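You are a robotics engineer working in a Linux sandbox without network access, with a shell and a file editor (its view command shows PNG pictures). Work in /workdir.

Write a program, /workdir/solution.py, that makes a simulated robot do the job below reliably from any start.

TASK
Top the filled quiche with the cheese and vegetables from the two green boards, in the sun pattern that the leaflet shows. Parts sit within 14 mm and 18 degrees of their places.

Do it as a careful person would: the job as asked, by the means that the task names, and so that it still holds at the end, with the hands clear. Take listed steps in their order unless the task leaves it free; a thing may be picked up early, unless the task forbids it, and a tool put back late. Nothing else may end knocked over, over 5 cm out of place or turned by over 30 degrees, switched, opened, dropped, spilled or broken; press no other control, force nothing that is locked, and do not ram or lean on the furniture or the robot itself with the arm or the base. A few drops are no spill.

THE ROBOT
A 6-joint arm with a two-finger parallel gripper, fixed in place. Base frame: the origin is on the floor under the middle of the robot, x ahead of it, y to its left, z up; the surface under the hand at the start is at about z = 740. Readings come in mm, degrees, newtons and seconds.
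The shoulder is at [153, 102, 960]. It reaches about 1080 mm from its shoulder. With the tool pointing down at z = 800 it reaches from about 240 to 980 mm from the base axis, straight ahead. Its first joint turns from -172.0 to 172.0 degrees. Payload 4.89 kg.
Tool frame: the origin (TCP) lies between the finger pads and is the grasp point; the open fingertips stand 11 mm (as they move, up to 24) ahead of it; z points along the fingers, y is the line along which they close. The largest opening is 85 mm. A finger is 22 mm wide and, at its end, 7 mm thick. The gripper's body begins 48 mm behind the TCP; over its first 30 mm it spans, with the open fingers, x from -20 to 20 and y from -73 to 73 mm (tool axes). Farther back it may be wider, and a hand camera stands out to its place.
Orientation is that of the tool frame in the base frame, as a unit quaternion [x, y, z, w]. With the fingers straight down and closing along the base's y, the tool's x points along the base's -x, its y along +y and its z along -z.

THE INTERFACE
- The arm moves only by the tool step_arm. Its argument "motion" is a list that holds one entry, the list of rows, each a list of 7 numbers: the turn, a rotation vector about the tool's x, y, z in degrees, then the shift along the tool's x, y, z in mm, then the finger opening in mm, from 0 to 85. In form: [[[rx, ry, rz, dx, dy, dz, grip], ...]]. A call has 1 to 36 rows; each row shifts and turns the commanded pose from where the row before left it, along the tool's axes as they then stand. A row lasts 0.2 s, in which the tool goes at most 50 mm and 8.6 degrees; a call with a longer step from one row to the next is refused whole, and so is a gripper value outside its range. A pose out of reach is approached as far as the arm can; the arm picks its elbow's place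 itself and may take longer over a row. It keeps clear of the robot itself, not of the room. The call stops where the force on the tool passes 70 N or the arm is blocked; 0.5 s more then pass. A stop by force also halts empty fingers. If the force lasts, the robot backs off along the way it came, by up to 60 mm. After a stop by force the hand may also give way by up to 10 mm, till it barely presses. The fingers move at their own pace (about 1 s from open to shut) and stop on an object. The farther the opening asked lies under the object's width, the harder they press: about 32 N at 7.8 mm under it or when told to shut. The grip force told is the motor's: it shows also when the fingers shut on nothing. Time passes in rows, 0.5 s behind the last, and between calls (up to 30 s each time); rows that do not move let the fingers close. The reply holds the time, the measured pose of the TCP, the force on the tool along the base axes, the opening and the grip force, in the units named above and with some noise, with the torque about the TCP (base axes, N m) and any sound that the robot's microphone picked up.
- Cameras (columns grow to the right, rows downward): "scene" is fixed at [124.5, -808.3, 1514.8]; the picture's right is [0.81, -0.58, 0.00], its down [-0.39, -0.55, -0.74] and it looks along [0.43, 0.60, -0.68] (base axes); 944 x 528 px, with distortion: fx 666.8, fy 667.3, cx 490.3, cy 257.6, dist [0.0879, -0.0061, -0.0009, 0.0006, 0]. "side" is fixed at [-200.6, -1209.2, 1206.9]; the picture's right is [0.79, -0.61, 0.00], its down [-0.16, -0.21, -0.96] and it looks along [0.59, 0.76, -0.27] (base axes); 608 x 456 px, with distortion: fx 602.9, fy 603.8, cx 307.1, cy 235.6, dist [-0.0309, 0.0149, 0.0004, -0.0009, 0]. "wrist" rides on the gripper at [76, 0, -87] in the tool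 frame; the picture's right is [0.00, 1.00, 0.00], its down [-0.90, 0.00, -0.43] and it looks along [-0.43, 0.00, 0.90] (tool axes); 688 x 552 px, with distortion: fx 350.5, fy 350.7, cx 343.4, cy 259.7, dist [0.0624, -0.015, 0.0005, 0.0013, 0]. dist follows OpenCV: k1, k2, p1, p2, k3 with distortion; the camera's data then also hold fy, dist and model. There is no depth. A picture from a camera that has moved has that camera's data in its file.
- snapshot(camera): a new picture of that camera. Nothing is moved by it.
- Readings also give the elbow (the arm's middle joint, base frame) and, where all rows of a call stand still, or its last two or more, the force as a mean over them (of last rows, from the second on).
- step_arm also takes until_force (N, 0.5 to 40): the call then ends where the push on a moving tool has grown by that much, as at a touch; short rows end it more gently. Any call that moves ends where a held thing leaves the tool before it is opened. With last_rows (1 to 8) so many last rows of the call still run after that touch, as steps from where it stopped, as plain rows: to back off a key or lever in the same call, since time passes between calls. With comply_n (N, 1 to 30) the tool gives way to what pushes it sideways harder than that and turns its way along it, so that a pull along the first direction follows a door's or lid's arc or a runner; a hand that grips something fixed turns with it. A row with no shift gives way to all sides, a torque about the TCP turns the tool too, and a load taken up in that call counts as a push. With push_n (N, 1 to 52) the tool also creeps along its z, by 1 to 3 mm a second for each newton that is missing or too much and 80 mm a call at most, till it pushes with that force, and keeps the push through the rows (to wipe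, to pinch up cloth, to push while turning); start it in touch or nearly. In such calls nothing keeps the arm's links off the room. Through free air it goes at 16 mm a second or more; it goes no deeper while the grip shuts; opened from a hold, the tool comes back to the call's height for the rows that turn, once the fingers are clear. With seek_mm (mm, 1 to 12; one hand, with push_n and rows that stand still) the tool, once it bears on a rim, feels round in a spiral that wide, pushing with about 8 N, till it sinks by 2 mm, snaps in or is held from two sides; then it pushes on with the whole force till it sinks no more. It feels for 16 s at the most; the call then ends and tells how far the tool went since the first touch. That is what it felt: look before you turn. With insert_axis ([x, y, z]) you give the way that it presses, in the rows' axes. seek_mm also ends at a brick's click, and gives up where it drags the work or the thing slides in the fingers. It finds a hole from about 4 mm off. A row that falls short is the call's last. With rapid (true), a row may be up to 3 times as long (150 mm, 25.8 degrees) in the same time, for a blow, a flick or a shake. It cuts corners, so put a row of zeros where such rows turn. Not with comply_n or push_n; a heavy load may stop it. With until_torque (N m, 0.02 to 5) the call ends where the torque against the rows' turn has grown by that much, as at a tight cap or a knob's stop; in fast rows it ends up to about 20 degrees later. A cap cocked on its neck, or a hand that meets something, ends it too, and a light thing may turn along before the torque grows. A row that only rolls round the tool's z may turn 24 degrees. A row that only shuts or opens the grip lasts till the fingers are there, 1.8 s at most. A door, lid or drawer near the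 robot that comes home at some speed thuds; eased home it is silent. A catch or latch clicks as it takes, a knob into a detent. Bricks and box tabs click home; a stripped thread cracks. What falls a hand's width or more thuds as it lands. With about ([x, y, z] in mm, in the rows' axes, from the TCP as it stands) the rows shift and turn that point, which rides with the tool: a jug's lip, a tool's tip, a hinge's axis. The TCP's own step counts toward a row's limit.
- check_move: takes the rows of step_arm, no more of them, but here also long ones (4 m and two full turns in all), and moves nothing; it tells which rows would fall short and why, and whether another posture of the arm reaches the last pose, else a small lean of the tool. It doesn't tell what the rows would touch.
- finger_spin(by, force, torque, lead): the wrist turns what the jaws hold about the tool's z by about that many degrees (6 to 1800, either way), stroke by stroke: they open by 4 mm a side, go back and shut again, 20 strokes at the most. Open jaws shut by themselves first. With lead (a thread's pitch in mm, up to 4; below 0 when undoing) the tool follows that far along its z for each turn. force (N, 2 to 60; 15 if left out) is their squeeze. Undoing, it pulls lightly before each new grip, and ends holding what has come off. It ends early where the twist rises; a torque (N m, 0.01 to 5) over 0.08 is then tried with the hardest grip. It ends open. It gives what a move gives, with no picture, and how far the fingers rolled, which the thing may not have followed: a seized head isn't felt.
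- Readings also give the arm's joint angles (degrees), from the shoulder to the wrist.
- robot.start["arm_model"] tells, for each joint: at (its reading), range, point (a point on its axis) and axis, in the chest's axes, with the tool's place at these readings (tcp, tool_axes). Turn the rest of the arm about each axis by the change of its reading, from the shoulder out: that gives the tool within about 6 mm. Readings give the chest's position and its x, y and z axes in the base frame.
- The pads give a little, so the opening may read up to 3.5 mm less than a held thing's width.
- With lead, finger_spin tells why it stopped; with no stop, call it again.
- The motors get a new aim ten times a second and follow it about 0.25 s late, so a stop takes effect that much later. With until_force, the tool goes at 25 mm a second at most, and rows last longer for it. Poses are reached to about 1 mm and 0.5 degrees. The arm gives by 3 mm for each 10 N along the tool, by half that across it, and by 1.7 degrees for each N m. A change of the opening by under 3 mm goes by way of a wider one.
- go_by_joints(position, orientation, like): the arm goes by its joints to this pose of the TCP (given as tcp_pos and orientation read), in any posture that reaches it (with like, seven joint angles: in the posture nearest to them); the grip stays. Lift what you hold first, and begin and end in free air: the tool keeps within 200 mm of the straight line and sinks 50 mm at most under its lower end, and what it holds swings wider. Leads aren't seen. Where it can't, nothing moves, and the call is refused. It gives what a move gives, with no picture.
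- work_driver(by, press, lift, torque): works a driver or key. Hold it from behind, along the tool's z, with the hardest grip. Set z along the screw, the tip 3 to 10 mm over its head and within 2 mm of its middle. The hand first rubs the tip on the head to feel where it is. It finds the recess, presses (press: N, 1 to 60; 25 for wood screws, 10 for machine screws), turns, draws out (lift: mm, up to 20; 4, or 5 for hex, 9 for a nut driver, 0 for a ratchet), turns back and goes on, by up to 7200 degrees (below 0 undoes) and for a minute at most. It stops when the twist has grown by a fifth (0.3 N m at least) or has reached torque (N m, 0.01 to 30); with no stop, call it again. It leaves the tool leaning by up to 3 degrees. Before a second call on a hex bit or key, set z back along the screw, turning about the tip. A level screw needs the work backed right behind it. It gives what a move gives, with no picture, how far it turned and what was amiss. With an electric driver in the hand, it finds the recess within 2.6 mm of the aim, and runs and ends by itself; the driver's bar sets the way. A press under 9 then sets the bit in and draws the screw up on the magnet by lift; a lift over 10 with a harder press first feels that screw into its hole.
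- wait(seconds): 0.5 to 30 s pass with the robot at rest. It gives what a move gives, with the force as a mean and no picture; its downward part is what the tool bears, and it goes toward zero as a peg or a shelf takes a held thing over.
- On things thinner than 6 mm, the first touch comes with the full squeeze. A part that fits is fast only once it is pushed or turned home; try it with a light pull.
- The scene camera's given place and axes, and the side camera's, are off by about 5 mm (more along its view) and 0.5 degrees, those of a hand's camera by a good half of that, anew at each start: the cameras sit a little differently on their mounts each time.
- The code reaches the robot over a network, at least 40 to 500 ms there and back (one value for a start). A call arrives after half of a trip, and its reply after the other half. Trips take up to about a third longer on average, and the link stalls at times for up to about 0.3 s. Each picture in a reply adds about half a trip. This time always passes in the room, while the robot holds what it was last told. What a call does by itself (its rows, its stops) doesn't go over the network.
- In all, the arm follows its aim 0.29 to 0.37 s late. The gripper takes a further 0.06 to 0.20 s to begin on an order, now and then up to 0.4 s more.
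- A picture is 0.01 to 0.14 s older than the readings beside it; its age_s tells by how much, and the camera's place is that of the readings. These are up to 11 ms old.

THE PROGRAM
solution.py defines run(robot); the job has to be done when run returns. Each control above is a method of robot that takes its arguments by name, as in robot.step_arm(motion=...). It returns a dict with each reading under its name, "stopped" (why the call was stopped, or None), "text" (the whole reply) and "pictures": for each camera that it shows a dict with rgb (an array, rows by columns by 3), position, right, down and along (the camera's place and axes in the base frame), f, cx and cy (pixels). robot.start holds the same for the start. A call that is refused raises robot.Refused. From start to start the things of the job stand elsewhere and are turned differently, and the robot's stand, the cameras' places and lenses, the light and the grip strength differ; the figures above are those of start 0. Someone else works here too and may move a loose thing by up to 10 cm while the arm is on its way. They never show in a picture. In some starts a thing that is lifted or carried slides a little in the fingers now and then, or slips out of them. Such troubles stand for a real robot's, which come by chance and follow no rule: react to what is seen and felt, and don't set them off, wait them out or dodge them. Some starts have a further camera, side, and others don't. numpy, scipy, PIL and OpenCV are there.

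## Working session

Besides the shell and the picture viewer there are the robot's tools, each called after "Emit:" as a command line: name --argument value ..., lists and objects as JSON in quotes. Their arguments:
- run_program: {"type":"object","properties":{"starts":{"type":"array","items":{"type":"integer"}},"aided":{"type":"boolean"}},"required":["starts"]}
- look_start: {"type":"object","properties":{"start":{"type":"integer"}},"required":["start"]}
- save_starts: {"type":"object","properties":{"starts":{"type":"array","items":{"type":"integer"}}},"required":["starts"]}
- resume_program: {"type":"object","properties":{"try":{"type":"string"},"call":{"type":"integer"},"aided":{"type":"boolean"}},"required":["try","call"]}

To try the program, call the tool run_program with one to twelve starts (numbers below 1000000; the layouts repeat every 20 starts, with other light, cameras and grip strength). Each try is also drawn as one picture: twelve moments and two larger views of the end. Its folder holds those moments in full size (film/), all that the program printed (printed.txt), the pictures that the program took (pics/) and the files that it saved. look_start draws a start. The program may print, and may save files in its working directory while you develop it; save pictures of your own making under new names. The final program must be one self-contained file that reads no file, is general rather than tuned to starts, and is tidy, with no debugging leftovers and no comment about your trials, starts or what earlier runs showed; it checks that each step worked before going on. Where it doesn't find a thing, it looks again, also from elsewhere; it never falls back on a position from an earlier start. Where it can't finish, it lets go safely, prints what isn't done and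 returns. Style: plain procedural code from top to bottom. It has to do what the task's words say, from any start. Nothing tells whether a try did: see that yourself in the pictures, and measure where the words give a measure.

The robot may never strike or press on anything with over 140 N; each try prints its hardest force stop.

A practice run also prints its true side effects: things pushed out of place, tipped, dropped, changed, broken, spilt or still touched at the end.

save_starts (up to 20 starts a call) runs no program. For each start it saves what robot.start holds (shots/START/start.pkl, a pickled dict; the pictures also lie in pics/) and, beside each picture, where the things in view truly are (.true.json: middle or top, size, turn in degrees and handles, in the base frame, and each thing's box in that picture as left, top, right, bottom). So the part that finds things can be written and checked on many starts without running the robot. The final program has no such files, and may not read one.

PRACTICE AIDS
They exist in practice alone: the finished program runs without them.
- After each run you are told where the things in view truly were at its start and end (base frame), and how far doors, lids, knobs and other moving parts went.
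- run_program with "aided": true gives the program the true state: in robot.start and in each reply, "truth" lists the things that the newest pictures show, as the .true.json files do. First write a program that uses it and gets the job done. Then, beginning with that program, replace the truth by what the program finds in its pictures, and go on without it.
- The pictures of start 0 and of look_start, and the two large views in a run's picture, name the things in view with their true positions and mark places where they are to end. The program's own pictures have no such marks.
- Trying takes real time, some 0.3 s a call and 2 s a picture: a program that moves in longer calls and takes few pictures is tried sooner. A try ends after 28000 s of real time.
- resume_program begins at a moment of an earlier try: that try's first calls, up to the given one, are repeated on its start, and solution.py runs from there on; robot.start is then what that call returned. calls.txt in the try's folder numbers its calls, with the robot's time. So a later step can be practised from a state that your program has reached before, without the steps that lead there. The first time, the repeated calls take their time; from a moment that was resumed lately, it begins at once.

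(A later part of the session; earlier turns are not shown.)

```bash
cd /workdir; cat src/e_job.py src/z_dev.py
```

```text
# ---------------------------------------------------------------- looking round

def fly(job, p, R):
    """Goes to a pose high over the table, by way of that height."""
    job.grip = 85.0
    if job.table:
        return travel(job, p, R)
    if follow(job, [(np.r_[job.p[:2], max(job.p[2], p[2])], job.R), (p, R)]):
        raise Trouble('the way over the table is blocked')


def find_dish(job):
    """Finds the quiche from above, and sets the camera's place right against its bright filling."""
    for x, y in ((560, -50), (700, -50), (600, -300), (600, 200)):
        fly(job, np.array([x, y, LOOKOUT_Z]), DOWN)
        view = look(job)
        job.wood = wood_colour([view])
        job.dish = spot_dish(job, [view])
        if job.dish:
            break
    else:
        raise Trouble('the quiche is not to be seen')
    for height in (80, 60, 110):
        over = job.dish.p + (-25, 0, height)
        follow(job, [(np.r_[over[:2], job.p[2]], DOWN), (over, DOWN)])
        mount, error = find_mount(job.robot.snapshot(camera='wrist')['pictures']['wrist'], job.p, job.R, job.opening)
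        if error < 0.8 and length(mount - job.mount) < 16:
            job.mount = mount
            return


def lookouts(job, number):
    """Six tool poses from which the camera covers the table; each round has them a little elsewhere."""
    dx, dy, dz = ((0, 0, 0), (-60, -70, -15), (50, -130, 10))[number % 3]
    poses = []
    for x, y, lean in ((-130, 380, 0), (-130, 0, 0), (-130, -380, 0), (60, -380, 8), (60, 0, 8), (60, 380, 8)):
        p = np.r_[job.dish.p[:2] + (x + dx, y + dy), LOOKOUT_Z + dz]
        R = leaning(0, lean, 0)
        while posture(p, R).spare < 10 and p[0] > 500:
            p[0] -= 10
        poses.append((p, R))
    return poses


def survey(job, wanted=None):
    """Looks over the whole table and notes where everything is; of a wanted kind, doubtful sightings too."""
    views = []
    for _ in range(3):
        for p, R in lookouts(job, job.surveys):
            fly(job, p, R)
            views.append(look(job))
        job.surveys += 1
        job.wood = wood_colour(views[1::6])
        update_dish(job, views)
        job.leaflet = spot_leaflet(job, views) or job.leaflet
        job.boards = max(spot_boards(job, views), job.boards, key=len)
        if job.leaflet and len(job.boards) == 2:
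            job.table = job.table or spot_table(job, views)
        if job.table:
            break
    else:
        raise Trouble('the boards and the leaflet are not to be seen')
    job.parts = [part for part in job.parts if slot_of(job, part)]
    for kind in COUNT:
        missing = len(open_slots(job, kind))
        if missing:
            seen = spot(job, views, kind, job.table.p, job.table.half + 30)
            fresh = [part for part in seen if not any(same_part(part, other) for other in job.parts)]
            fresh.sort(key=lambda part: 0.3 * times_missed(job, part) - part.quality)
            job.parts += fresh[:missing + 2 * (kind == wanted)]
    print('survey', [(p.kind[:3], p.p.round().tolist(), round(p.quality, 2)) for p in job.parts if not slot_of(job, p)])  # DEV


def update_dish(job, views):
    """Notes the dish's place anew; if it has been shifted, what lies on it goes along."""
    dish = refit(job, job.dish, views)
    if dish.quality < 0.6:
        dish = surest([dish, spot_dish(job, views) or dish])
    if dish.quality > 0.4:
        shift = dish.p - job.dish.p
        for part in job.parts:
            if length(shift) > 5 and over_dish(job, part.p):
                part.p = part.p + shift
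        job.dish = dish


def over_dish(job, point):
    return length((point - job.dish.p)[:2]) < SIZE['dish'][0] / 2


def times_missed(job, part):
    """How often a close look has failed to confirm a part at this place."""
    return sum(same_part(part, other) for other in job.missed)


def close_views(job, point, count):
    job.grip = 85.0
    views = []
    for p, R in viewpoints(job, point, count):
        travel(job, p, R)
        views.append(look(job))
    return views


def examine(job, part, count=3, follows=2):
    """Looks closely at a part and its neighbours. Returns whether it is there; else it is struck off the list."""
    views = close_views(job, part.p, count)
    others = without(job.parts, part)
    finds = [best_fit(job, part, views)] if views else []
    if views and (finds[0].quality < 0.65 or any(same_part(finds[0], other) for other in others)):
        finds += [best_fit(job, item, views) for item in spot(job, views, part.kind, part.p, (130, 130))[:4]]
    finds = [item for item in finds if item.quality > (0.35 if slot_of(job, item) else 0.5 - 0.07 * times_missed(job, item))
             and not any(same_part(item, other) for other in others)]
    if not finds:
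        print('  examine', part.kind, part.p.round(1), '->', part.p.round(1), 'tilt 0 yaw 0 q 0 NONE')  # DEV
        job.parts = others
        job.missed.append(part)
        return False
    found = max(finds, key=lambda item: item.quality - length(item.p - part.p) / 500)
    print('  examine', part.kind, part.p.round(1), '->', found.p.round(1), 'tilt', tilt(found.R).round(), 'yaw', bearing(found.R[:, 0]).round(), 'q', round(found.quality, 2), list(map(float, job.margin)) if part.kind == "pepper" else "")  # DEV
    moved = length(found.p - part.p) > 25
    part.p, part.R, part.quality = found.p, found.R, found.quality
    if moved and follows:
        return examine(job, part, count, follows - 1)
    for other in others:
        if length(other.p - part.p) < 100 and not slot_of(job, other):
            found = best_fit(job, other, views)
            if found.quality > 0.55 and not same_part(found, part):
                other.p, other.R = found.p, found.R
    for board in job.boards:
        if gap(board, part.p) < 60:
            found = fit(job, board, views, (5, 3, 2), (1, 1, 0.02, 0.02, 0.02, 0.3))
            board.p, board.R = found.p, found.R
    return True


# ---------------------------------------------------------------- the pattern

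def slots(job, kind):
    """Where the parts of a kind belong: the point that each lies on, and its turn."""
    radius, first, height = PATTERN[kind]
    angles = first + 72 * np.arange(COUNT[kind])
    return [Record(p=np.r_[job.dish.p[:2], FILLING_Z + height] + radius * heading(a), R=turn(a * Z)) for a in angles]


def sits_in(part, slot):
    error = part.p - slot.p - SIZE[part.kind][2] / 2 * Z
    askew = length(turn_vector(part.R @ slot.R.T)) if part.kind == 'pepper' else tilt(part.R)
    return length(error[:2]) < 7 and abs(error[2]) < 4.5 and askew < 11


def slot_of(job, part):
    return next((slot for slot in slots(job, part.kind) if sits_in(part, slot)), None)


def open_slots(job, kind):
    parts = [part for part in job.parts if part.kind == kind]
    return [slot for slot in slots(job, kind) if not any(sits_in(part, slot) for part in parts)]


def blockers(job, part, slot):
    """The stray parts that lie where this part would lie in the slot."""
    rim = SHAPE[part.kind].rim
    body = placed(slot.p + SIZE[part.kind][2] / 2 * Z, slot.R, np.r_[rim, 0.6 * rim, 0.2 * rim])
    return [other for other in without(job.parts, part) if gap(other, body).min() < 1 and not slot_of(job, other)]


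def lying_on(job, part):
    """The parts that rest on top of this one."""
    return [other for other in without(job.parts, part) if other.p[2] > part.p[2] + 3
            and gap(part, placed(other.p, other.R, SHAPE[other.kind].points) - 4 * Z).min() < -1]


def clear_spots(job, part):
    """Points on the boards with plenty of room, where a part can be put down to be gripped afresh."""
    points = np.concatenate([placed(board.p, board.R, grid(range(-100, 101, 20), range(-60, 61, 20), (4.5,)))
                             for board in job.boards])
    room = np.min([gap(item, points) for item in job.parts + [job.dish, job.leaflet] if item is not part], axis=0)
    score = (np.minimum(room, 80) - length(points - part.p) / 20 - np.maximum(length(points - SHOULDER) - 780, 0) / 3
             - 100 * (length(points - part.p) < 30))
    return points[np.argsort(-score)[:6:2]]


def goals_for(job, part, aside):
    """Where the part may go: to an open slot, or to a clear spot if it has to be turned or gripped otherwise."""
    yaws = (0,) if part.kind == 'pepper' else range(0, 360, 15)
    places = [(slot.p, slot.R, yaws, (0, 2), 0) for slot in open_slots(job, part.kind)
              if not aside and not blockers(job, part, slot)]
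    ways = [(np.eye(3), 12 + 8 * part.tries * (tilt(part.R) < 55))]
    if tilt(part.R) > 135:    # an upturned strip is turned over in two goes, by way of its round side
        ways += [(turn(90 * X), 14), (turn(80 * X), 13), (turn(180 * X), 50)]
    elif tilt(part.R) > 55:    # a part on its edge is laid so far over that it settles flat
        axis = unit(np.cross(part.R[2], Z))
        ways += [(turn(15 * axis), 13), (turn(30 * axis), 14), (turn(90 * axis), 50)]
    places += [(point, way, range(0, 360, 30), (0, 2, 4, 7), cost) for point in clear_spots(job, part) for way, cost in ways]
    return goal_set(part.kind, places)


# ---------------------------------------------------------------- moving one part

def holding(job):
    return job.opening > job.grip + 1.2


def pick_up(job, part, plan):
    """Grips the part as planned, after a last look that it is still there, and lifts it."""
    job.grip = plan.opening
    travel(job, plan.p + HOVER * way_out(plan.R), plan.R)
    seen = fit(job, part, [look(job)], (4, 3, 2, 1.5), (3, 3, 0.2, 0.5, 0.5, 5))
    print('  hover', (seen.p - part.p).round(1), round(seen.quality, 2))  # DEV
    if seen.quality < 0.3 or length(seen.p - part.p) > 4:
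        raise Trouble(f'the {part.kind} is not where it was')
    left = lower(job, plan.p + (seen.p - part.p) * (0.7, 0.7, 0), plan.R)
    if left > 2.5:
        raise Trouble('the fingers came down on something')
    set_grip(job, plan.width - SQUEEZE)
    print('  left', round(left, 1), 'grip', job.grip, job.opening)  # DEV
    if not holding(job) or job.opening > plan.width + 5:
        set_grip(job, plan.opening)
        raise Trouble(f'the fingers missed the {part.kind}')
    job.parts = without(job.parts, part)
    job.load = thing(part.kind, plan.R.T @ (part.p - plan.p), plan.R.T @ part.R)
    back_off(job, HOVER)


def held_part(job):
    return thing(job.load.kind, job.p + job.R @ job.load.p, job.R @ job.load.R)


def put_down(job, part, plan, aside):
    """Carries the held part to its goal, allows for how it now sits in the fingers, and lets it go there."""
    place = plan.place
    for _ in range(3):
        if not holding(job):
            raise Trouble(f'the {part.kind} slipped out of the fingers')
        travel(job, place.p + HOVER * way_out(place.R), place.R, placed(job.load.p, job.load.R, SHAPE[part.kind].points[::17]))
        view = look(job)
        if over_dish(job, place.part_p):
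            update_dish(job, [view])
        seen = fit(job, held_part(job), [view], (8, 5, 3, 2, 1.5), (3, 3, 1.5, 6, 6, 6))
        print('  in hand', (job.R.T @ (seen.p - held_part(job).p)).round(1), turn_vector(job.R.T @ seen.R @ job.load.R.T).round(), round(seen.quality, 2), job.opening, 'dish', job.dish.p.round(1), round(job.dish.quality, 2))  # DEV
        if seen.quality > 0.45:
            job.load.p = job.R.T @ (seen.p - job.p)
            if length(turn_vector(job.R.T @ seen.R @ job.load.R.T)) > 9 or part.kind == 'pepper':
                job.load.R = settle_turn(job, seen)
        goals = goals_for(job, part, aside)
        goals.cost += length(goals.p - place.part_p) / 50 + length(turn_vector(goals.R @ place.part_R.T)) / 30
        hold_R = job.load.R.T
        better = plan_place(job, goals, -hold_R @ job.load.p, hold_R, plan.width, job.parts) or place
        near = length(better.p - place.p) < 12 and length(turn_vector(better.R @ place.R.T)) < 16
        place = better
        if near:
            break
    left = lower(job, place.p, place.R, beyond=3)
    print('  down', place.part_p.round(1), 'left', round(left, 1), job.opening)  # DEV
    set_grip(job, plan.width + RELEASE)
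    job.load = None
    part.p, part.R = place.part_p, place.part_R
    job.parts.append(part)
    back_off(job, HOVER + 10)


def settle_turn(job, seen):
    """The held part's turn in the tool frame. The pads keep it from rolling, so only the rest is believed."""
    change = turn_vector(job.R.T @ seen.R @ job.load.R.T)
    return turn(change * (0, abs(change[1]) > 8, 1)) @ job.load.R


def move_part(job, part, aside=False, depth=3):
    """Takes a part to its slot or, if need be, a step toward it. A part that is in the way goes aside first."""
    others = without(job.parts, part)
    goals = goals_for(job, part, aside)
    hindrances = lying_on(job, part)
    blocked = [blockers(job, part, slot) for slot in open_slots(job, part.kind)]
    if not aside and all(blocked):
        hindrances += sum(blocked, [])
    plan = None if hindrances and depth else plan_transfer(job, part, goals, others)
    if not hindrances and (not plan or plan.cost > 25):
        for other in sorted(others, key=lambda other: gap(other, part.p))[:2]:
            if gap(other, part.p) < 55 and not slot_of(job, other):
                freed = plan_transfer(job, part, goals, without(others, other))
                if freed and (not plan or freed.cost < plan.cost - 10):
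                    hindrances.append(other)
    if hindrances and depth:
        if examine(job, hindrances[0]):
            move_part(job, hindrances[0], True, depth - 1)
        return
    if not plan:
        raise Trouble(f'the {part.kind} cannot be gripped where it lies')
    print(f'plan {part.kind} cost {plan.cost:.1f} w {plan.width:.0f} open {plan.opening:.0f} lean {tilt(-plan.R):.0f} j6 {posture(plan.p, plan.R).last:.0f} -> {plan.place.part_p.round()} tilt {tilt(plan.place.part_R):.0f} lean {tilt(-plan.place.R):.0f} cost {plan.place.cost:.1f} drop {plan.place.drop}')  # DEV
    pick_up(job, part, plan)
    put_down(job, part, plan, aside)
    examine(job, part, 2)


def recover(job):
    """After a trouble: lets go of what is still held where the hand is, and lifts the hand clear."""
    if job.load:
        fallen = held_part(job)
        if holding(job):
            follow(job, [(np.r_[job.p[:2], TABLE_Z], job.R)], pace=2, until_force=2)
            fallen = held_part(job)
            set_grip(job, job.opening + 3 + RELEASE)
        fallen.p[2] = FILLING_Z + 5 if over_dish(job, fallen.p) else BOARD_Z
        job.parts.append(fallen)
        job.load = None
    back_off(job, HOVER)


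# ---------------------------------------------------------------- the job

def lay(job, kind):
    """Fills all the slots of one kind. Returns whether that succeeded."""
    searches = troubles = 0
    for _ in range(14 + 4 * COUNT[kind]):
        if not open_slots(job, kind) or searches > 5:
            break
        loose = [part for part in job.parts if part.kind == kind and not slot_of(job, part)]
        try:
            if loose and troubles < 3:
                part = min(loose, key=lambda part: length(part.p - job.dish.p) + 100 * part.tries - 300 * part.quality)
                try:
                    if examine(job, part) and not slot_of(job, part):
                        move_part(job, part)
                finally:
                    part.tries += 1
                troubles = 0
            else:
                searches, troubles = searches + 1, 0
                survey(job, kind)
        except Trouble as trouble:
            print(f'Starting over, because {trouble}.')
            troubles += 1
            recover(job)
    return not open_slots(job, kind)


def check_pattern(job):
    """Looks at the whole quiche and notes anew where the parts on it lie."""
    views = []
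    for side in (-70, 0, 70):
        job.grip = 85.0
        travel(job, job.dish.p + (25 - 0.7 * abs(side), side, 130), DOWN)
        views.append(look(job))
    update_dish(job, views)
    for part in list(job.parts):
        if slot_of(job, part) and part.kind != 'cheese':
            seen = fit(job, part, views, (4, 3, 2, 1.5), LEVEL)
            print('  final', part.kind, (seen.p - slot_of(job, part).p).round(1), round(seen.quality, 2))  # DEV
            if seen.quality < (0.2 if part.kind == 'aubergine' else 0.5) or not slot_of(job, seen):
                examine(job, part)


def run(robot):
    job = Record(robot=robot, grip=85.0, load=None, parts=[], missed=[], boards=[], table=None, leaflet=None, surveys=0)
    note_readings(job, robot.start)
    job.mount = (robot.start['pictures']['wrist']['position'] - job.p) @ job.R
    try:
        find_dish(job)
        survey(job)
        for _ in range(3):
            if not all(lay(job, kind) for kind in COUNT):
                break
            check_pattern(job)
            if not any(open_slots(job, kind) for kind in COUNT):
                break
        fly(job, np.r_[job.dish.p[:2] - (130, 0), 980], DOWN)
    except (Trouble, robot.Refused) as trouble:
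        print(f'Stopping, because {trouble}.')
        recover(job)
    missing = [f'{len(open_slots(job, kind))} x {kind}' for kind in COUNT if open_slots(job, kind)] if job.table else ['everything']
    print('Not in place: ' + ', '.join(missing) if missing else 'The quiche is topped.')
    return job  # DEV


# ---------------------------------------------------------------- DEV wrapper
import pickle, time, traceback, sys, io, builtins
real_run = run
class Logged:
    def __init__(self, robot):
        self.r = robot; self.start = robot.start; self.Refused = robot.Refused; self.n = 0; self.clock = 0; self.shots = 0
        self.log = open('log.txt', 'w'); self.truth = None
    def note(self, name, reply, extra=''):
        self.n += 1; self.clock = reply.get('clock', self.clock)
        if 'tcp_pos' not in reply: return print(f'    [{self.n} {name}]', file=self.log, flush=True)
        self.tcp = reply['tcp_pos']
        print(f"    [{self.n} {name} t={self.clock} tcp={reply['tcp_pos']} F={reply['force']} op={reply['opening']} ff={reply['finger_force']} {extra} {reply['stopped'] or ''} {reply.get('sound') or reply.get('sounds') or ''}]", file=self.log, flush=True)
        if 'heard' in reply['text'] or 'thud' in reply['text'] or 'sound' in reply['text']: print('      TEXT', reply['text'].replace('\n', ' | '), file=self.log, flush=True)
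    def step_arm(self, **k):
        reply = self.r.step_arm(**k); self.note('step', reply, f"rows={len(k['motion'][0])} g={k['motion'][0][-1][6]:.1f} uf={k.get('until_force')}"); return reply
    def snapshot(self, **k):
        reply = self.r.snapshot(**k); self.note('snap', reply)
        if reply.get('truth'):
            self.truth = reply['truth']
            print('      TRUTH', [(t['name'], [round(c, 1) for c in t['centre']], t.get('yaw'), t.get('tilt')) for t in self.truth if 'centre' in t and np.linalg.norm(np.array(t['centre']) - self.tcp) < 130], file=self.log, flush=True)
        return reply
    def __getattr__(self, name):
        f = getattr(self.r, name)
        def g(**k):
            reply = f(**k); self.note(name, reply); return reply
        return g
def run(robot):
    global print
    L = Logged(robot)
    def print(*a, **k):
        if 'file' in k: return builtins.print(*a, **k)
        builtins.print(*a, file=L.log, flush=True)
        if str(a[0]).startswith(('Start', 'Stop', 'Not in', 'The q', 'Trace')): builtins.print(*a)
    t = time.process_time()
    try:
        real_run(L)
    except Exception:
        print(traceback.format_exc())
    builtins.print(f'calls {L.n} clock {L.clock} cpu {time.process_time() - t:.0f}')
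```

```bash
cd /workdir; cat dev/mock.py dev/res.py dev/ed.py dev/r.py; ls runs dev
```

```text
# kinematic mock with oracle perception: exercises the job logic only
from t10 import *
import core, copy, traceback
def mock(run, seed=0, slip=0.0, verbose=False):
    W=scene(run); rng=np.random.default_rng(seed)
    for p in W.parts: p.tries=0
    for kind in COUNT:
        while sum(p.kind==kind for p in W.parts)<COUNT[kind]:
            b=W.boards[rng.integers(2)]; q=b.p+b.R@np.r_[rng.uniform(-110,110),rng.uniform(-70,70),4.5+SIZE[kind][2]/2]
            if min(gap(o,q) for o in W.parts)>45: W.parts.append(thing(kind,q,turn(rng.uniform(0,360)*Z)))
    S=Record(p=np.array([531.,-246,987]),R=DOWN.copy(),op=85.,held=None,calls=0,shots=0,minclear=99)
    def settle(part):
        up=part.R[2]; yaw=bearing(part.R[:,0])
        if part.kind=='pepper': part.R=turn(yaw*Z)@turn((0 if tilt(part.R)<60 else 180 if tilt(part.R)>120 else 90*np.sign(up[1]))*X)
        else: part.R=turn(yaw*Z)
        z=TABLE_Z
        for o in W.boards+without(W.parts,part):
            if gap(o,np.r_[part.p[:2],o.p[2]])<0 and o.p[2]<part.p[2]: z=max(z,o.p[2]+SIZE[o.kind][2]/2)
        if length((part.p-W.dish.p)[:2])<115: z=max(z,FILLING_Z)
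        part.p=np.r_[part.p[:2],z-(SHAPE[part.kind].points@part.R[2]).min()]
    class Rob:
        Refused=KeyError
        def reply(s,stopped=None): return dict(tcp_pos=S.p.copy(),orientation=Rotation.from_matrix(S.R).as_quat(),opening=S.op,stopped=stopped,force=[0,0,0],finger_force=20. if S.held else 0.,pictures=dict(wrist=dict(position=S.p+S.R@W.mount)))
        def step_arm(s,motion,until_force=None):
            S.calls+=1; assert 1<=len(motion[0])<=36
            for row in motion[0]:
                assert length(np.array(row[:3]))<=8.6 and length(np.array(row[3:6]))<=50 and 0<=row[6]<=85, row
                S.p=S.p+S.R@row[3:6]; S.R=S.R@turn(np.array(row[:3]))
                if S.held:
                    part,p,R=S.held; part.p=S.p+S.R@p; part.R=S.R@R
                    if row[6]>S.op: S.held=None; settle(part); S.op=row[6]
                    elif rng.random()<slip: S.held=None; settle(part); S.op=row[6]; return s.reply('left the tool')
                    elif until_force:
                        q=copy.copy(part); keep=W.parts; W.parts=without(W.parts,part); low=(part.p[2]+(SHAPE[part.kind].points@part.R[2]).min()); settle(q); W.parts=keep
                        if low<q.p[2]+(SHAPE[q.kind].points@q.R[2]).min(): return s.reply('force')
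                else:
                    for part in W.parts:
                        loc=(placed(part.p,part.R,SHAPE[part.kind].points)-S.p)@S.R
                        m=(abs(loc[:,0])<11)&(loc[:,2]<tip(row[6]))&(abs(loc[:,1])<S.op/2)
                        if m.sum()>5 and np.ptp(loc[m,1])>row[6]:
                            S.op=np.ptp(loc[m,1]); S.held=(part,S.R.T@(part.p-S.p),S.R.T@part.R); break
                    else: S.op=row[6]
            return s.reply()
        def snapshot(s,camera): S.shots+=1; return s.reply()
    def fake_fit(job,guess,views,*a,**k):
        c=[o for o in W.parts+W.boards+[W.dish,W.leaflet] if o.kind==guess.kind and length(o.p-guess.p)<14]
        if not c: return thing(guess.kind,guess.p,guess.R,0.1)
        o=min(c,key=lambda o:length(o.p-guess.p)); return thing(o.kind,o.p+rng.normal(0,.3,3),o.R,0.9)
    core.make_view=lambda pic,p,R,op,m: Record(p=p+R@m); core.fit=core.best_fit=fake_fit; core.wood_colour=lambda v:0
    core.spot_dish=lambda j,v:copy.copy(W.dish); core.spot_boards=lambda j,v:copy.deepcopy(W.boards); core.spot_table=lambda j,v:W.table; core.spot_leaflet=lambda j,v:W.leaflet
    core.find_mount=lambda *a:(W.mount,0.1); core.shows=lambda *a:True
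    core.spot=lambda j,v,kind,c,half:[thing(kind,o.p+rng.normal(0,2,3),turn(bearing(o.R[:,0])*Z),0.9) for o in W.parts if o.kind==kind and (abs(o.p-c)[:2]<half).all()]
    out=[]; core.print=lambda *a,**k: out.append(' '.join(map(str,a)))
    rob=Rob(); rob.start=rob.reply(); t=time.time()
    try: core.run(rob)
    except Exception: out.append(traceback.format_exc())
    print(run[-8:],'calls',S.calls,'shots',S.shots,'moves',sum(l.startswith('plan') for l in out),'cpu',round(time.time()-t),[l for l in out if l.startswith(('Sta','Sto','Not','The','Tra'))])
    if verbose: print('\n'.join(out))
if __name__=='__main__':
    for run in RUNS:
        if any(run.endswith('start'+a) for a in sys.argv[2:]) or len(sys.argv)<3: mock(run,slip=abs(float(sys.argv[1])),verbose=sys.argv[1][0]=='-')
# summary of tries from their logs
import sys,glob,re,numpy as np
for d in sorted(sum([glob.glob(f'/workdir/runs/{a}*') for a in sys.argv[1:]],[])):
    L=open(d+'/log.txt').read().splitlines(); print('==',d.split('/')[-1],'moves',sum(l.startswith('plan') for l in L),'surveys',sum(l.startswith('survey') for l in L))
    for i,l in enumerate(L):
        l=re.sub(r'np.float64\((.*?)\)',r'\1',l); s=re.sub(r' +',' ',l.split(' dish [')[0])[:170]; v=[np.array(x.replace(',',' ').split(),float) for x in re.findall(r'\[([-+\d., e]+)\]',l)]
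        if l.startswith('  examine'):
            q=float(l.split(' q ')[1].split()[0])
            if np.linalg.norm(v[0]-v[1])>9 or q<0.55 or (len(v)>2 and abs(v[2][0]-v[2][1])<0.12) or 'tilt 180' in l: print(i,s)
        elif l.startswith('plan'):
            if float(l.split()[3])>11: print(i,s)
        elif l.startswith('  down') or l.startswith('  left'):
            if abs(float(l.split('left')[1].split()[0]))>2.9: print(i,s)
        elif l.startswith('  in hand'):
            if float(l.split(']')[2].split()[0])>0.45 and (abs(v[0]).max()>4.5 or abs(v[1]).max()>8): print(i,s)
        elif l.startswith('  final'):
            if np.linalg.norm(v[0][:2])>5 or float(l.split()[-1])<0.5: print(i,s)
        elif l.startswith('  hover'):
            if float(l.split()[-1])<0.45: print(i,s)
        elif l.startswith('    ['):
            m=re.search(r'F=(\[.*?\])',l)
            if m and np.linalg.norm(eval(m[1]))>6: print(i,s)
        elif not l.startswith(('survey','      TRUTH')): print(i,s)
A,B,C,D,E,ZD=[f'/workdir/src/{n}.py' for n in ('a_base','b_see','c_plan','d_move','e_job','z_dev')]
def sub(f,a,b):
    s=open(f).read(); assert s.count(a)==1,(f,a,s.count(a)); open(f,'w').write(s.replace(a,b))
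def between(f,a,b,new):
    s=open(f).read(); i=s.index(a); j=s.index(b,i) if b else len(s); open(f,'w').write(s[:i]+new+s[j:])
# loads the views of a try from its log
from h import *
import re, ast
class Try:
    def __init__(s,name):
        s.dir=glob.glob(f'/workdir/runs/{name}*')[0] if not os.path.isdir(name) else name
        s.lines=open(s.dir+'/log.txt').read().splitlines()
        files=sorted(glob.glob(s.dir+'/pics/*_wrist.png'),key=lambda f:int(os.path.basename(f).split('_')[0]))
        j0=json.load(open(files[0][:-3]+'json')); s.j0=j0
        s.axes=None; s.shots=[]; 
        for i,l in enumerate(s.lines):
            m=re.search(r'tcp=(\[.*?\]) .* op=([\d.-]+)',l)
            if m: tcp,op=np.array(ast.literal_eval(m[1])),min(85,float(m[2]))
            if re.match(r'    \[\d+ snap',l):
                T=[]
                if i+1<len(s.lines) and 'TRUTH' in s.lines[i+1]: T=[Record(kind=kind_of(n),p=np.array(c),yaw=y,tilt=t) for n,c,y,t in ast.literal_eval(s.lines[i+1].split('TRUTH')[1].strip())]
                s.shots.append(Record(file=files[len(s.shots)+1],tcp=tcp,op=op,line=i,truth=T,call=int(l.split('[')[1].split()[0])))
        s.axes=DOWN.T@np.array([j0[k] for k in ('right','down','along')]).T
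        s.mount=find_mount(*s.raw(1),np.array([76.3,0,-86.7]))[0] if find_mount.__code__.co_argcount>4 else find_mount(*s.raw(1))[0]
        s.job=Record(wood=wood_colour([s.view(3)]),mount=s.mount)
    def raw(s,k):
        sh=s.shots[k]; pic=json.load(open(sh.file[:-3]+'json')); pic['rgb']=cv2.imread(sh.file)[:,:,::-1].copy(); pic['position']=np.array(pic['position'])
        pic.setdefault('f',pic.get('fx'))
        R=Rotation.from_matrix(np.array([pic[k] for k in ('right','down','along')]).T@s.axes.T).as_matrix()
        return pic,sh.tcp,R,sh.op
    def view(s,k):
        pic,p,R,op=s.raw(k); v=make_view(pic,p,R,op,s.mount); v.rgb=pic['rgb']; v.tool_R=R; v.tool_p=p; return v
    def events(s,word):
        """(line, shots just before it)"""
        out=[]; last=0
        for i,l in enumerate(s.lines):
            if not l.startswith('    '):
                if word in l: out.append((l,[k for k,sh in enumerate(s.shots) if last<sh.line<i]))
                last=i
        return out
def nums(l): return [np.array(x.split(),float) for x in re.findall(r'\[([-\d. e+]+)\]',l)]
dev:
a.py
build.py
cal.py
cal2.py
core.py
crops.py
ed.py
fing.py
h.py
leaf.py
lib0.py
lib1.py
mock.py
mount.pkl
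ol.pkl
r.py
res.py
shape.py
shape2.py
stats.py
t1.py
t10.py
t11.py
t12.py
t13.py
t14.py
t15.py
t16.py
t17.py
t18.py
t19.py
t2.py
t20.py
t3.py
t4.py
t5.py
t6.py
t7.py
t8.py
t9.py
truemount.pkl

runs:
002_start18
003_start0
004_start1
004_start18
004_start9
005_start1
006_start20
006_start22
006_start23
006_start24
006_start25
006_start26
006_start27
006_start28
006_start30
006_start31
007_start12
008_start20
009_start20
010_start20
010_start21
010_start29
010_start38
011_start20
011_start21
011_start38
012_start27
012_start28
012_start29
012_start35
012_start36
012_start38
013_start29
```

```bash
cd /workdir; python dev/res.py 012_start28 | cut -c1-200 | head -90; cat dev/h.py dev/t10.py dev/t9.py dev/t13.py dev/t20.py dev/build.py
```

```text
== 012_start28 moves 13 surveys 7
148  examine pepper [ 728.7 -238.5 753.4] -> [ 731.9 -234.5 743.9] tilt 172.0 yaw -3.0 q 0.73 [0.49, 0.79]
149 plan pepper cost 41.3 w 64 open 82 lean 52 j6 43 -> [ 745. -310. 756.] tilt 90 lean 31 cost 23.3 drop 7
160 Starting over, because the fingers missed the pepper.
171  examine pepper [ 731.9 -234.5 743.9] -> [ 731.9 -234.5 743.9] tilt 0 yaw 0 q 0 NONE
182 plan pepper cost 24.5 w 11 open 29 lean 40 j6 115 -> [ 688. -105. 767.] tilt 0 lean 40 cost 5.3 drop 0
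297 plan pepper cost 15.9 w 12 open 30 lean 30 j6 1 -> [ 736. -173. 767.] tilt 0 lean 30 cost 2.8 drop 0
353  examine pepper [ 732.6 -234.1 757.6] -> [ 732.6 -234.1 757.6] tilt 0 yaw 0 q 0 NONE
382  examine pepper [ 730. -237.3 754.1] -> [ 730. -237.3 754.1] tilt 0 yaw 0 q 0 NONE
411  examine pepper [ 733.4 -237.3 756.3] -> [ 733.4 -237.3 756.3] tilt 0 yaw 0 q 0 NONE
440  examine pepper [ 732.7 -235.5 752.4] -> [ 735.5 -234.5 749.1] tilt 90.0 yaw 179.0 q 0.4 [0.37, 0.86]
441 plan pepper cost 28.9 w 64 open 82 lean 10 j6 -123 -> [ 724. -330. 756.] tilt 30 lean 50 cost 19.2 drop 0
452 Starting over, because the pepper slipped out of the fingers.
463  examine pepper [ 735.3 -233.9 749. ] -> [ 736.6 -234.4 743. ] tilt 90.0 yaw -1.0 q 0.47 [0.35, 0.72]
464 plan pepper cost 29.0 w 64 open 82 lean 10 j6 -123 -> [ 684. -310. 755.] tilt 30 lean 50 cost 19.2 drop 0
468  hover [-0.4 1.9 0. ] 0.32
475 Starting over, because the pepper slipped out of the fingers.
486  examine pepper [ 736.3 -232.8 749. ] -> [ 743.2 -231. 744.2] tilt 180.0 yaw -8.0 q 0.67 [0.42, 0.8]
487 plan pepper cost 56.6 w 64 open 82 lean 0 j6 68 -> [ 743. -309. 753.] tilt 180 lean 0 cost 50.1 drop 0
491  hover [0. 0. 0.] 0.0
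492 Starting over, because the pepper is not where it was.
522  examine pepper [ 739.7 -234.7 754.7] -> [ 743.7 -233.1 739.7] tilt 88.0 yaw 172.0 q 0.6 [0.37, 0.88]
523 Starting over, because the pepper cannot be gripped where it lies.
534  examine pepper [ 743.7 -233.1 739.7] -> [ 743.1 -230.9 744.8] tilt 180.0 yaw -8.0 q 0.61 [0.53, 0.55]
535 plan pepper cost 55.9 w 64 open 82 lean 0 j6 67 -> [ 744. -309. 753.] tilt 180 lean 0 cost 50.1 drop 0
539  hover [0. 0. 0.] 0.0
540 Starting over, because the pepper is not where it was.
551  examine pepper [ 743.1 -230.9 744.8] -> [ 742.7 -230.8 744.9] tilt 180.0 yaw -8.0 q 0.66 [0.37, 0.65]
552 plan pepper cost 55.9 w 64 open 82 lean 0 j6 67 -> [ 724. -309. 753.] tilt 180 lean 0 cost 50.1 drop 0
556  hover [-0. -0. -0.] 0.0
557 Starting over, because the pepper is not where it was.
579 Not in place: 1 x pepper, 5 x tomato, 5 x olive
import sys,glob,os,pickle,time,json
import numpy as np, cv2
src=''.join(open(f).read() for f in sorted(glob.glob('/workdir/src/[a-y]_*.py')))
open('/workdir/dev/core.py','w').write(src)
sys.path.insert(0,'/workdir/dev')
from core import *
RUNS=sorted(glob.glob('/workdir/runs/004_*')+glob.glob('/workdir/runs/006_*'))
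MOUNT=pickle.load(open('/workdir/dev/mount.pkl','rb')) if os.path.exists('/workdir/dev/mount.pkl') else {}
def load(run,name,mount=None):
    if mount is None: mount=MOUNT.get(run,np.array([76.3,0,-86.7]))
    d=pickle.load(open(f'{run}/{name}.pkl','rb'))
    v=make_view(d['pic'],np.array(d['tcp']),Rotation.from_quat(d['q']).as_matrix(),d['opening'],mount); v.rgb=d['pic']['rgb']; v.d=d; return v
def kind_of(n):
    for k in ('aubergine','cheese','courgette','pepper','tomato','olive'):
        if k in n: return k
    return 'dish'
def truth(run): return sorted(pickle.load(open(f'{run}/T.pkl','rb')),key=lambda t:-t['centre'][1])
def crop(v,img,item,half=45,out=150,draw=True):
    c=project(v,item.p); s=half*v.focal[0]/((item.p-v.p)@v.R[:,2]); k=out/2/s
    M=np.array([[k,0,out/2-k*c[0]],[0,k,out/2-k*c[1]]])
    if img.ndim==2: img=np.dstack([np.nan_to_num(img,nan=.3)*255]*3).astype(np.uint8)
    o=cv2.warpAffine(np.ascontiguousarray(img[:,:,::-1]),M,(out,out))
    if draw:
        for u in project(v,contour(item,v)[0])@M[:,:2].T+M[:,2]: cv2.circle(o,(int(round(u[0])),int(round(u[1]))),0,(255,0,255),-1)
    return o
def sheet(tiles,n,name='/workdir/v/m.png'):
    while len(tiles)%n: tiles.append(0*tiles[0])
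    cv2.imwrite(name,np.vstack([np.hstack(tiles[i:i+n]) for i in range(0,len(tiles),n)]))
from h import *
def scene(run):
    f=f'{run}/job.pkl'
    if os.path.exists(f): return pickle.load(open(f,'rb'))
    V=[load(run,f'sv{i}') for i in range(6)]
    job=Record(wood=wood_colour(V[1:2]),mount=MOUNT[run],p=np.array([600,0,1000.]),R=DOWN,opening=85,grip=85)
    job.dish=spot_dish(job,V[1:2]); job.boards=spot_boards(job,V); job.table=spot_table(job,V); job.leaflet=spot_leaflet(job,V)
    job.parts=[]
    for i,t in enumerate(truth(run)):
        k=kind_of(t['name'])
        if k=='dish': continue
        W=[load(run,f'p{i:02d}_{j}') for j in range(3) if os.path.exists(f'{run}/p{i:02d}_{j}.pkl')]
        job.parts.append(best_fit(job,thing(k,t['centre'],turn(t['yaw']*Z)),W) if W and t['tilt'] else thing(k,t['centre'],turn(t['yaw']*Z)))
    pickle.dump(job,open(f,'wb')); return job
if __name__=='__main__':
    for run in RUNS:
        job=scene(run)
        for p in job.parts:
            if tilt(p.R)>40: print(run,p.kind,p.p.round(),p.R[2].round(2))
    job=scene('/workdir/runs/006_start27')
    part=[p for p in job.parts if p.p[0]>1000 and p.kind=='pepper'][0]; print(part, job.table, job.leaflet.p)
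    o=GRIPS['pepper']; p,R=part.p+o.p@part.R.T, part.R@o.R
    arm=posture(p,R); lean=tilt(-R)
    for w in np.unique(o.width.round()):
        m=(o.width.round()==w)&(lean<62); k=np.flatnonzero(m)[arm.spare[m].argmax()] if m.any() else None
        if k is not None: print(w,lean[k].round(),arm.spare[k].round(),arm.last[k].round(),posture(p[k]+30*way_out(R[k]),R[k]).spare.round(), body_gap(job,p[k:k+1],R[k:k+1]))
    ok=np.isfinite(posture_cost(p,R)); print(ok.sum(), np.unique(lean[ok].round()), np.unique(body_gap(job,p[ok],R[ok]).round()))
from t10 import *
for run in RUNS:
    if len(sys.argv)>1 and run[-2:] not in sys.argv[1:]: continue
    job=scene(run)
    print(run)
    for k in COUNT:
        for part in [p for p in job.parts if p.kind==k]:
          for n in range(4):
            t0=time.time(); vp=viewpoints(job,part.p,3); paths=[]
            for p,R in vp: paths.append(plan_path(job,p,R,np.zeros((0,3))) is not None); job.p,job.R=p,R
            t1=time.time(); plan=plan_transfer(job,part,goals_for(job,part,False),[o for o in job.parts if o is not part]); t2=time.time()
            if not plan: print('  NONE',k,part.p.round(),tilt(part.R).round()); break
            for q in (plan,plan.place):
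                p=q.p+HOVER*way_out(q.R); paths.append(plan_path(job,p,q.R,np.zeros((0,3))) is not None); job.p,job.R=p,q.R
            if plan.cost>6 or not all(paths) or len(vp)<3 or t2-t0>3: print(f'  {k} {part.p.round()} tilt {tilt(part.R):.0f} cost {plan.cost:.1f} w {plan.width:.0f} open {plan.opening:.0f} lean {tilt(-plan.R):.0f} -> {(plan.place.part_p-job.dish.p).round()} tilt {tilt(plan.place.part_R):.0f} lean {tilt(-plan.place.R):.0f} cost {plan.place.cost:.1f} drop {plan.place.drop}',''.join('.' if x else 'X' for x in paths),round(t1-t0,1),round(t2-t1,1))
            part.p,part.R=plan.place.part_p,plan.place.part_R
            if tilt(part.R)<40: part.R=turn(bearing(part.R[:,0])*Z); part.p[2]=min(part.p[2],753.5) if length((part.p-job.dish.p)[:2])>125 else part.p[2]
            if slot_of(job,part): break
# re-evaluates the examine events of aided tries against the truth
from r import *
kinds=sys.argv[1].split(','); tiles=[]
for name in sys.argv[2:]:
  T=Try(name); print(name,T.mount.round(1))
  T.job.dish=spot_dish(T.job,[T.view(3)])
  n=0
  for l,ks in T.events('examine'):
    kind=l.split()[1]
    if kind not in kinds: continue
    n+=1
    if kind=='olive' and n>12: continue
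    ks=ks[-3:]; g=nums(l)[1]; t=[t for k in ks for t in T.shots[k].truth if t.kind==kind and length(t.p-g)<15]
    V=[T.view(k) for k in ks]; yaw=float(l.split('yaw')[1].split()[0])
    f=best_fit(T.job,thing(kind,nums(l)[0] if length(nums(l)[0]-g)<10 else g,turn(yaw*Z)),V); t=t[0] if t else None
    on=length((g-T.job.dish.p)[:2])<120
    bad=t is None or length(f.p-t.p)>2.2 or abs(tilt(f.R)-t.tilt)>6 or f.quality<0.65 or (kind=='pepper' and abs((bearing(f.R[:,0])-t.yaw+180)%360-180)>6)
    if bad and (t or kind=='pepper'): print(' ',kind,'dish' if on else '    ',ks,(f.p-t.p).round(1) if t else f.p.round(),'tilt',tilt(f.R).round(),t and t.tilt,'yaw',bearing(f.R[:,0]).round(),t and t.yaw,np.round(f.dbg,2),'was',l.split(']')[-1])
    if bad and t:
        for v in V[:2]: tiles+=[crop(v,v.rgb,f,out=200),crop(v,likeness(T.job,v,kind),f,out=200)]
if tiles: sheet(tiles[:32],8)
# crops round a point for the shots between two log lines
from r import *
T=Try(sys.argv[1]); job=T.job; job.dish=spot_dish(job,[T.view(3)]); kind=sys.argv[2]; it=thing(kind,[float(x) for x in sys.argv[3].split(',')]); tiles=[]
half=float(sys.argv[4])
for a in sys.argv[5:]:
    a,b=map(int,a.split('-'))
    for k,s in enumerate(T.shots):
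        if a<=s.line<=b: v=T.view(k); tiles+=[crop(v,v.rgb,it,half,260,False)]+([crop(v,likeness(job,v,kind),it,half,260,False)] if os.environ.get('L') else [])
sheet(tiles,6 if len(tiles)>5 else len(tiles))
import sys,glob,re
final=len(sys.argv)>1
src=''.join(open(f).read() for f in sorted(glob.glob('/workdir/src/[a-y]_*.py' if final else '/workdir/src/[a-z]_*.py')))
if final: src=''.join(l for l in src.splitlines(True) if not l.rstrip().endswith('# DEV'))
open('/workdir/solution.py','w').write(src.rstrip()+'\n')
compile(src,'solution.py','exec'); print(len(src.splitlines()),'lines')
```

```bash
cd /workdir/dev; python t20.py 012_start28 pepper 732,-234,745 70 138-160; sed -n 135,175p ../runs/012_start28/log.txt | cut -c1-330
```

```text
      TRUTH [('filled quiche', [759.0, -105.0, 754.0], -89.0, 0), ('aubergine slice', [757.0, -105.0, 768.0], -27.0, 0), ('goat cheese slice', [758.0, -105.0, 778.0], 116.0, 0), ('courgette slice', [758.0, -106.0, 788.0], -146.0, 0)]
    [87 step t=180.2 tcp=[828.4, -115.6, 867.1] F=[0.2, -0.5, 0.0] op=84.6 ff=0.0 rows=3 g=85.0 uf=None  ]
    [88 snap]
      TRUTH [('aubergine slice', [757.0, -105.0, 768.0], -27.0, 0), ('goat cheese slice', [758.0, -105.0, 778.0], 116.0, 0), ('courgette slice', [758.0, -106.0, 788.0], -146.0, 0)]
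  examine courgette [ 758.3 -105.4  787.5] -> [ 757.8 -105.5  786. ] tilt 8.0 yaw 30.0 q 0.73 
    [89 step t=183.0 tcp=[778.9, -171.6, 844.2] F=[-0.1, 0.2, -1.0] op=84.6 ff=0.0 rows=3 g=85.0 uf=None  ]
    [90 snap]
      TRUTH [('filled quiche', [759.0, -105.0, 754.0], -89.0, 0), ('aubergine slice', [757.0, -105.0, 768.0], -27.0, 0), ('goat cheese slice', [758.0, -105.0, 778.0], 116.0, 0), ('courgette slice', [758.0, -106.0, 788.0], -146.0, 0)]
    [91 step t=185.4 tcp=[794.3, -262.4, 833.9] F=[0.6, -0.3, -0.1] op=84.6 ff=0.1 rows=3 g=85.0 uf=None  ]
    [92 snap]
      TRUTH []
    [93 step t=187.9 tcp=[717.1, -234.8, 822.4] F=[-0.1, -0.3, 0.0] op=84.6 ff=0.1 rows=3 g=85.0 uf=None  ]
    [94 snap]
      TRUTH []
  examine pepper [ 728.7 -238.5  753.4] -> [ 731.9 -234.5  743.9] tilt 172.0 yaw -3.0 q 0.73 [np.float64(0.49), np.float64(0.79)]
plan pepper cost 41.3 w 64 open 82 lean 52 j6 43 -> [ 745. -310.  756.] tilt 90 lean 31 cost 23.3 drop 7
    [95 step t=195.1 tcp=[728.7, -245.2, 791.2] F=[-0.7, 0.7, 0.2] op=82.0 ff=0.0 rows=15 g=82.0 uf=None  ]
    [96 snap]
      TRUTH []
  hover [-0.2  1.6 -0. ] 0.93
    [97 step t=197.1 tcp=[729.6, -246.1, 791.1] F=[0.5, 0.0, 0.1] op=82.0 ff=0.0 rows=1 g=82.0 uf=None  ]
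    [98 step t=199.2 tcp=[729.4, -244.4, 768.7] F=[-0.8, -0.2, -0.1] op=82.0 ff=0.1 rows=5 g=82.0 uf=4  ]
    [99 step t=201.3 tcp=[729.5, -245.9, 761.9] F=[-0.2, 0.0, -0.5] op=82.0 ff=0.0 rows=5 g=82.0 uf=3  ]
    [100 step t=203.2 tcp=[729.5, -245.9, 762.0] F=[0.1, 0.3, -0.3] op=58.0 ff=0.1 rows=2 g=58.0 uf=None  ]
  left 0.2 grip 58.0 58.0
    [101 step t=205.2 tcp=[729.5, -245.9, 762.0] F=[-0.1, -0.8, 0.0] op=82.3 ff=0.2 rows=2 g=82.0 uf=None  ]
Starting over, because the fingers missed the pepper.
    [102 step t=207.1 tcp=[729.7, -245.8, 792.2] F=[0.6, 0.4, 0.9] op=82.3 ff=0.0 rows=4 g=82.0 uf=None  ]
    [103 step t=211.3 tcp=[720.3, -231.2, 813.2] F=[0.2, 0.5, -0.1] op=84.9 ff=0.1 rows=15 g=85.0 uf=None  ]
    [104 snap]
      TRUTH []
    [105 step t=213.9 tcp=[798.2, -256.4, 823.5] F=[0.4, 0.0, 0.5] op=84.9 ff=0.1 rows=3 g=85.0 uf=None  ]
    [106 snap]
      TRUTH []
    [107 step t=216.4 tcp=[729.4, -318.8, 834.6] F=[-0.7, 0.7, 0.1] op=84.9 ff=0.0 rows=3 g=85.0 uf=None  ]
    [108 snap]
      TRUTH []
  examine pepper [ 731.9 -234.5  743.9] -> [ 731.9 -234.5  743.9] tilt 0 yaw 0 q 0 NONE
    [109 step t=223.1 tcp=[892.2, -383.8, 814.4] F=[-0.6, -0.6, -0.2] op=84.9 ff=0.2 rows=17 g=85.0 uf=None  ]
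    [110 snap]
      TRUTH [('black olive ring', [839.0, -381.0, 753.0], 167.0, 0), ('yellow pepper strip', [996.0, -381.0, 744.0], 39.0, 0)]
```

View /workdir/v/m.png

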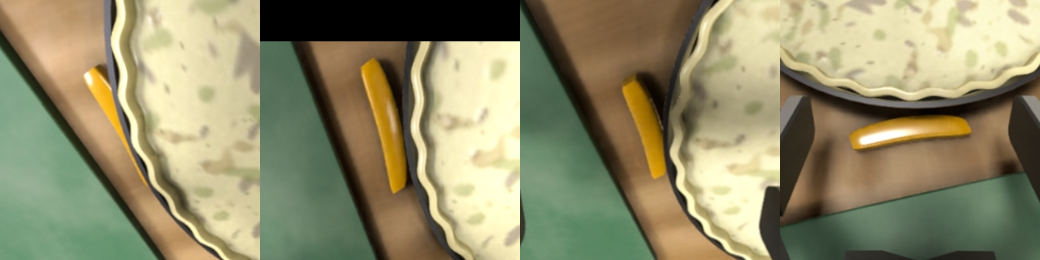

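```bash
cd /workdir; cat solution.py | tail -40; head -70 runs/013_start29/printed.txt
```

```text
    """Goes to the pose through free air."""
    path = plan_path(job, p, R, load)
    if not path:
        raise Trouble('no free way for the hand')
    stopped = follow(job, path)
    if stopped or length(job.p - p) > 15:
        raise Trouble(f'the move ended early ({stopped})')


def lower(job, p, R, beyond=0.0):
    """Comes down on the pose from above, slowly at the end, and stops at a touch. Returns the height left."""
    up = way_out(R)
    follow(job, [(p + max((job.p - p) @ up, 8) * up, R)])
    if not follow(job, [(p + 7 * up, R)], pace=5, until_force=4):
        follow(job, [(p - beyond * up, R)], pace=1.5, until_force=3)
    if (job.p - p) @ up > 2.5:    # a real touch stops it again
        follow(job, [(p, R)], pace=1.5, until_force=3)
    return (job.p - p) @ up


def back_off(job, height):
    follow(job, [(job.p + height * way_out(job.R), job.R)], pace=10)


def look(job):
    picture = job.robot.snapshot(camera='wrist')['pictures']['wrist']
    return make_view(picture, job.p, job.R, job.opening, job.mount)



def run(robot):
    job = Record(robot=robot, grip=72.0); note_readings(job, robot.start)
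    rng = np.random.default_rng(0)
    for i in range(7):
        p = np.array([700, -300, 860.]) + rng.uniform(-40, 40, 3); R = leaning(rng.uniform(-40, 40), 45 * (i % 2), 180)
        follow(job, [(p + 7 * Z, R)]); follow(job, [(p, R)], pace=1.5, until_force=3); out = []
        for k in range(5):
            out.append(f"{(job.p - p).round(1)}{length(turn_vector(job.R.T @ R)):.1f}")
            follow(job, [(p, R)], **({'until_force': 3} if i > 3 else {}))
        print(' '.join(out).replace('  ', ' '))
[-0.1 -0.7 1.1]0.6 [0.1 0.5 0.2]0.2 [ 0. -0.5 0. ]0.2 [-0.1 -0.6 1.1]0.2 [ 0.  0.4 -0.8]0.5
[ 0.5 0.8 -0.1]0.4 [-0.7 -0.1 -0.5]0.5 [ 0.3 -0.1 0.9]0.5 [ 0.2 -0.1 0.3]0.2 [ 0.4 -0.1 -1. ]0.6
[ 0.2 0.8 -0.1]0.1 [-0.8 0.1 0.2]0.1 [0.2 0.7 0.2]0.1 [ 0.1 -0.  0.2]0.5 [0.1 0.1 0.4]0.1
[-6.8 4.7 1.6]2.5 [-6.7 4.7 1.5]2.5 [-7.7 4.1 0.4]2.2 [-7.5 4.1 0.6]2.2 [-7.5 4.1 0.6]2.2
[-0.6 0.1 -0.7]0.5 [0.5 0.1 0.4]0.3 [ 0.6 -0.2 -0.7]0.3 [-0.6 0.3 0.6]0.5 [ 0.3 -0.1 -0.8]0.5
[-0.8 -0.5 -0.8]0.3 [0.5 0.2 0.2]0.4 [ 0.1 -0.4 0.2]0.3 [ 0.1 -0.6 0.2]0.3 [0.5 0.4 0.2]0.4
[-0.4 -0.2 -0.6]0.5 [-0.1 -0.2 0.4]0.2 [-0.2 0.7 -0.2]0.3 [-0.3 -0.3 -0.2]0.2 [ 0.7 -0.4 0.8]0.2
```

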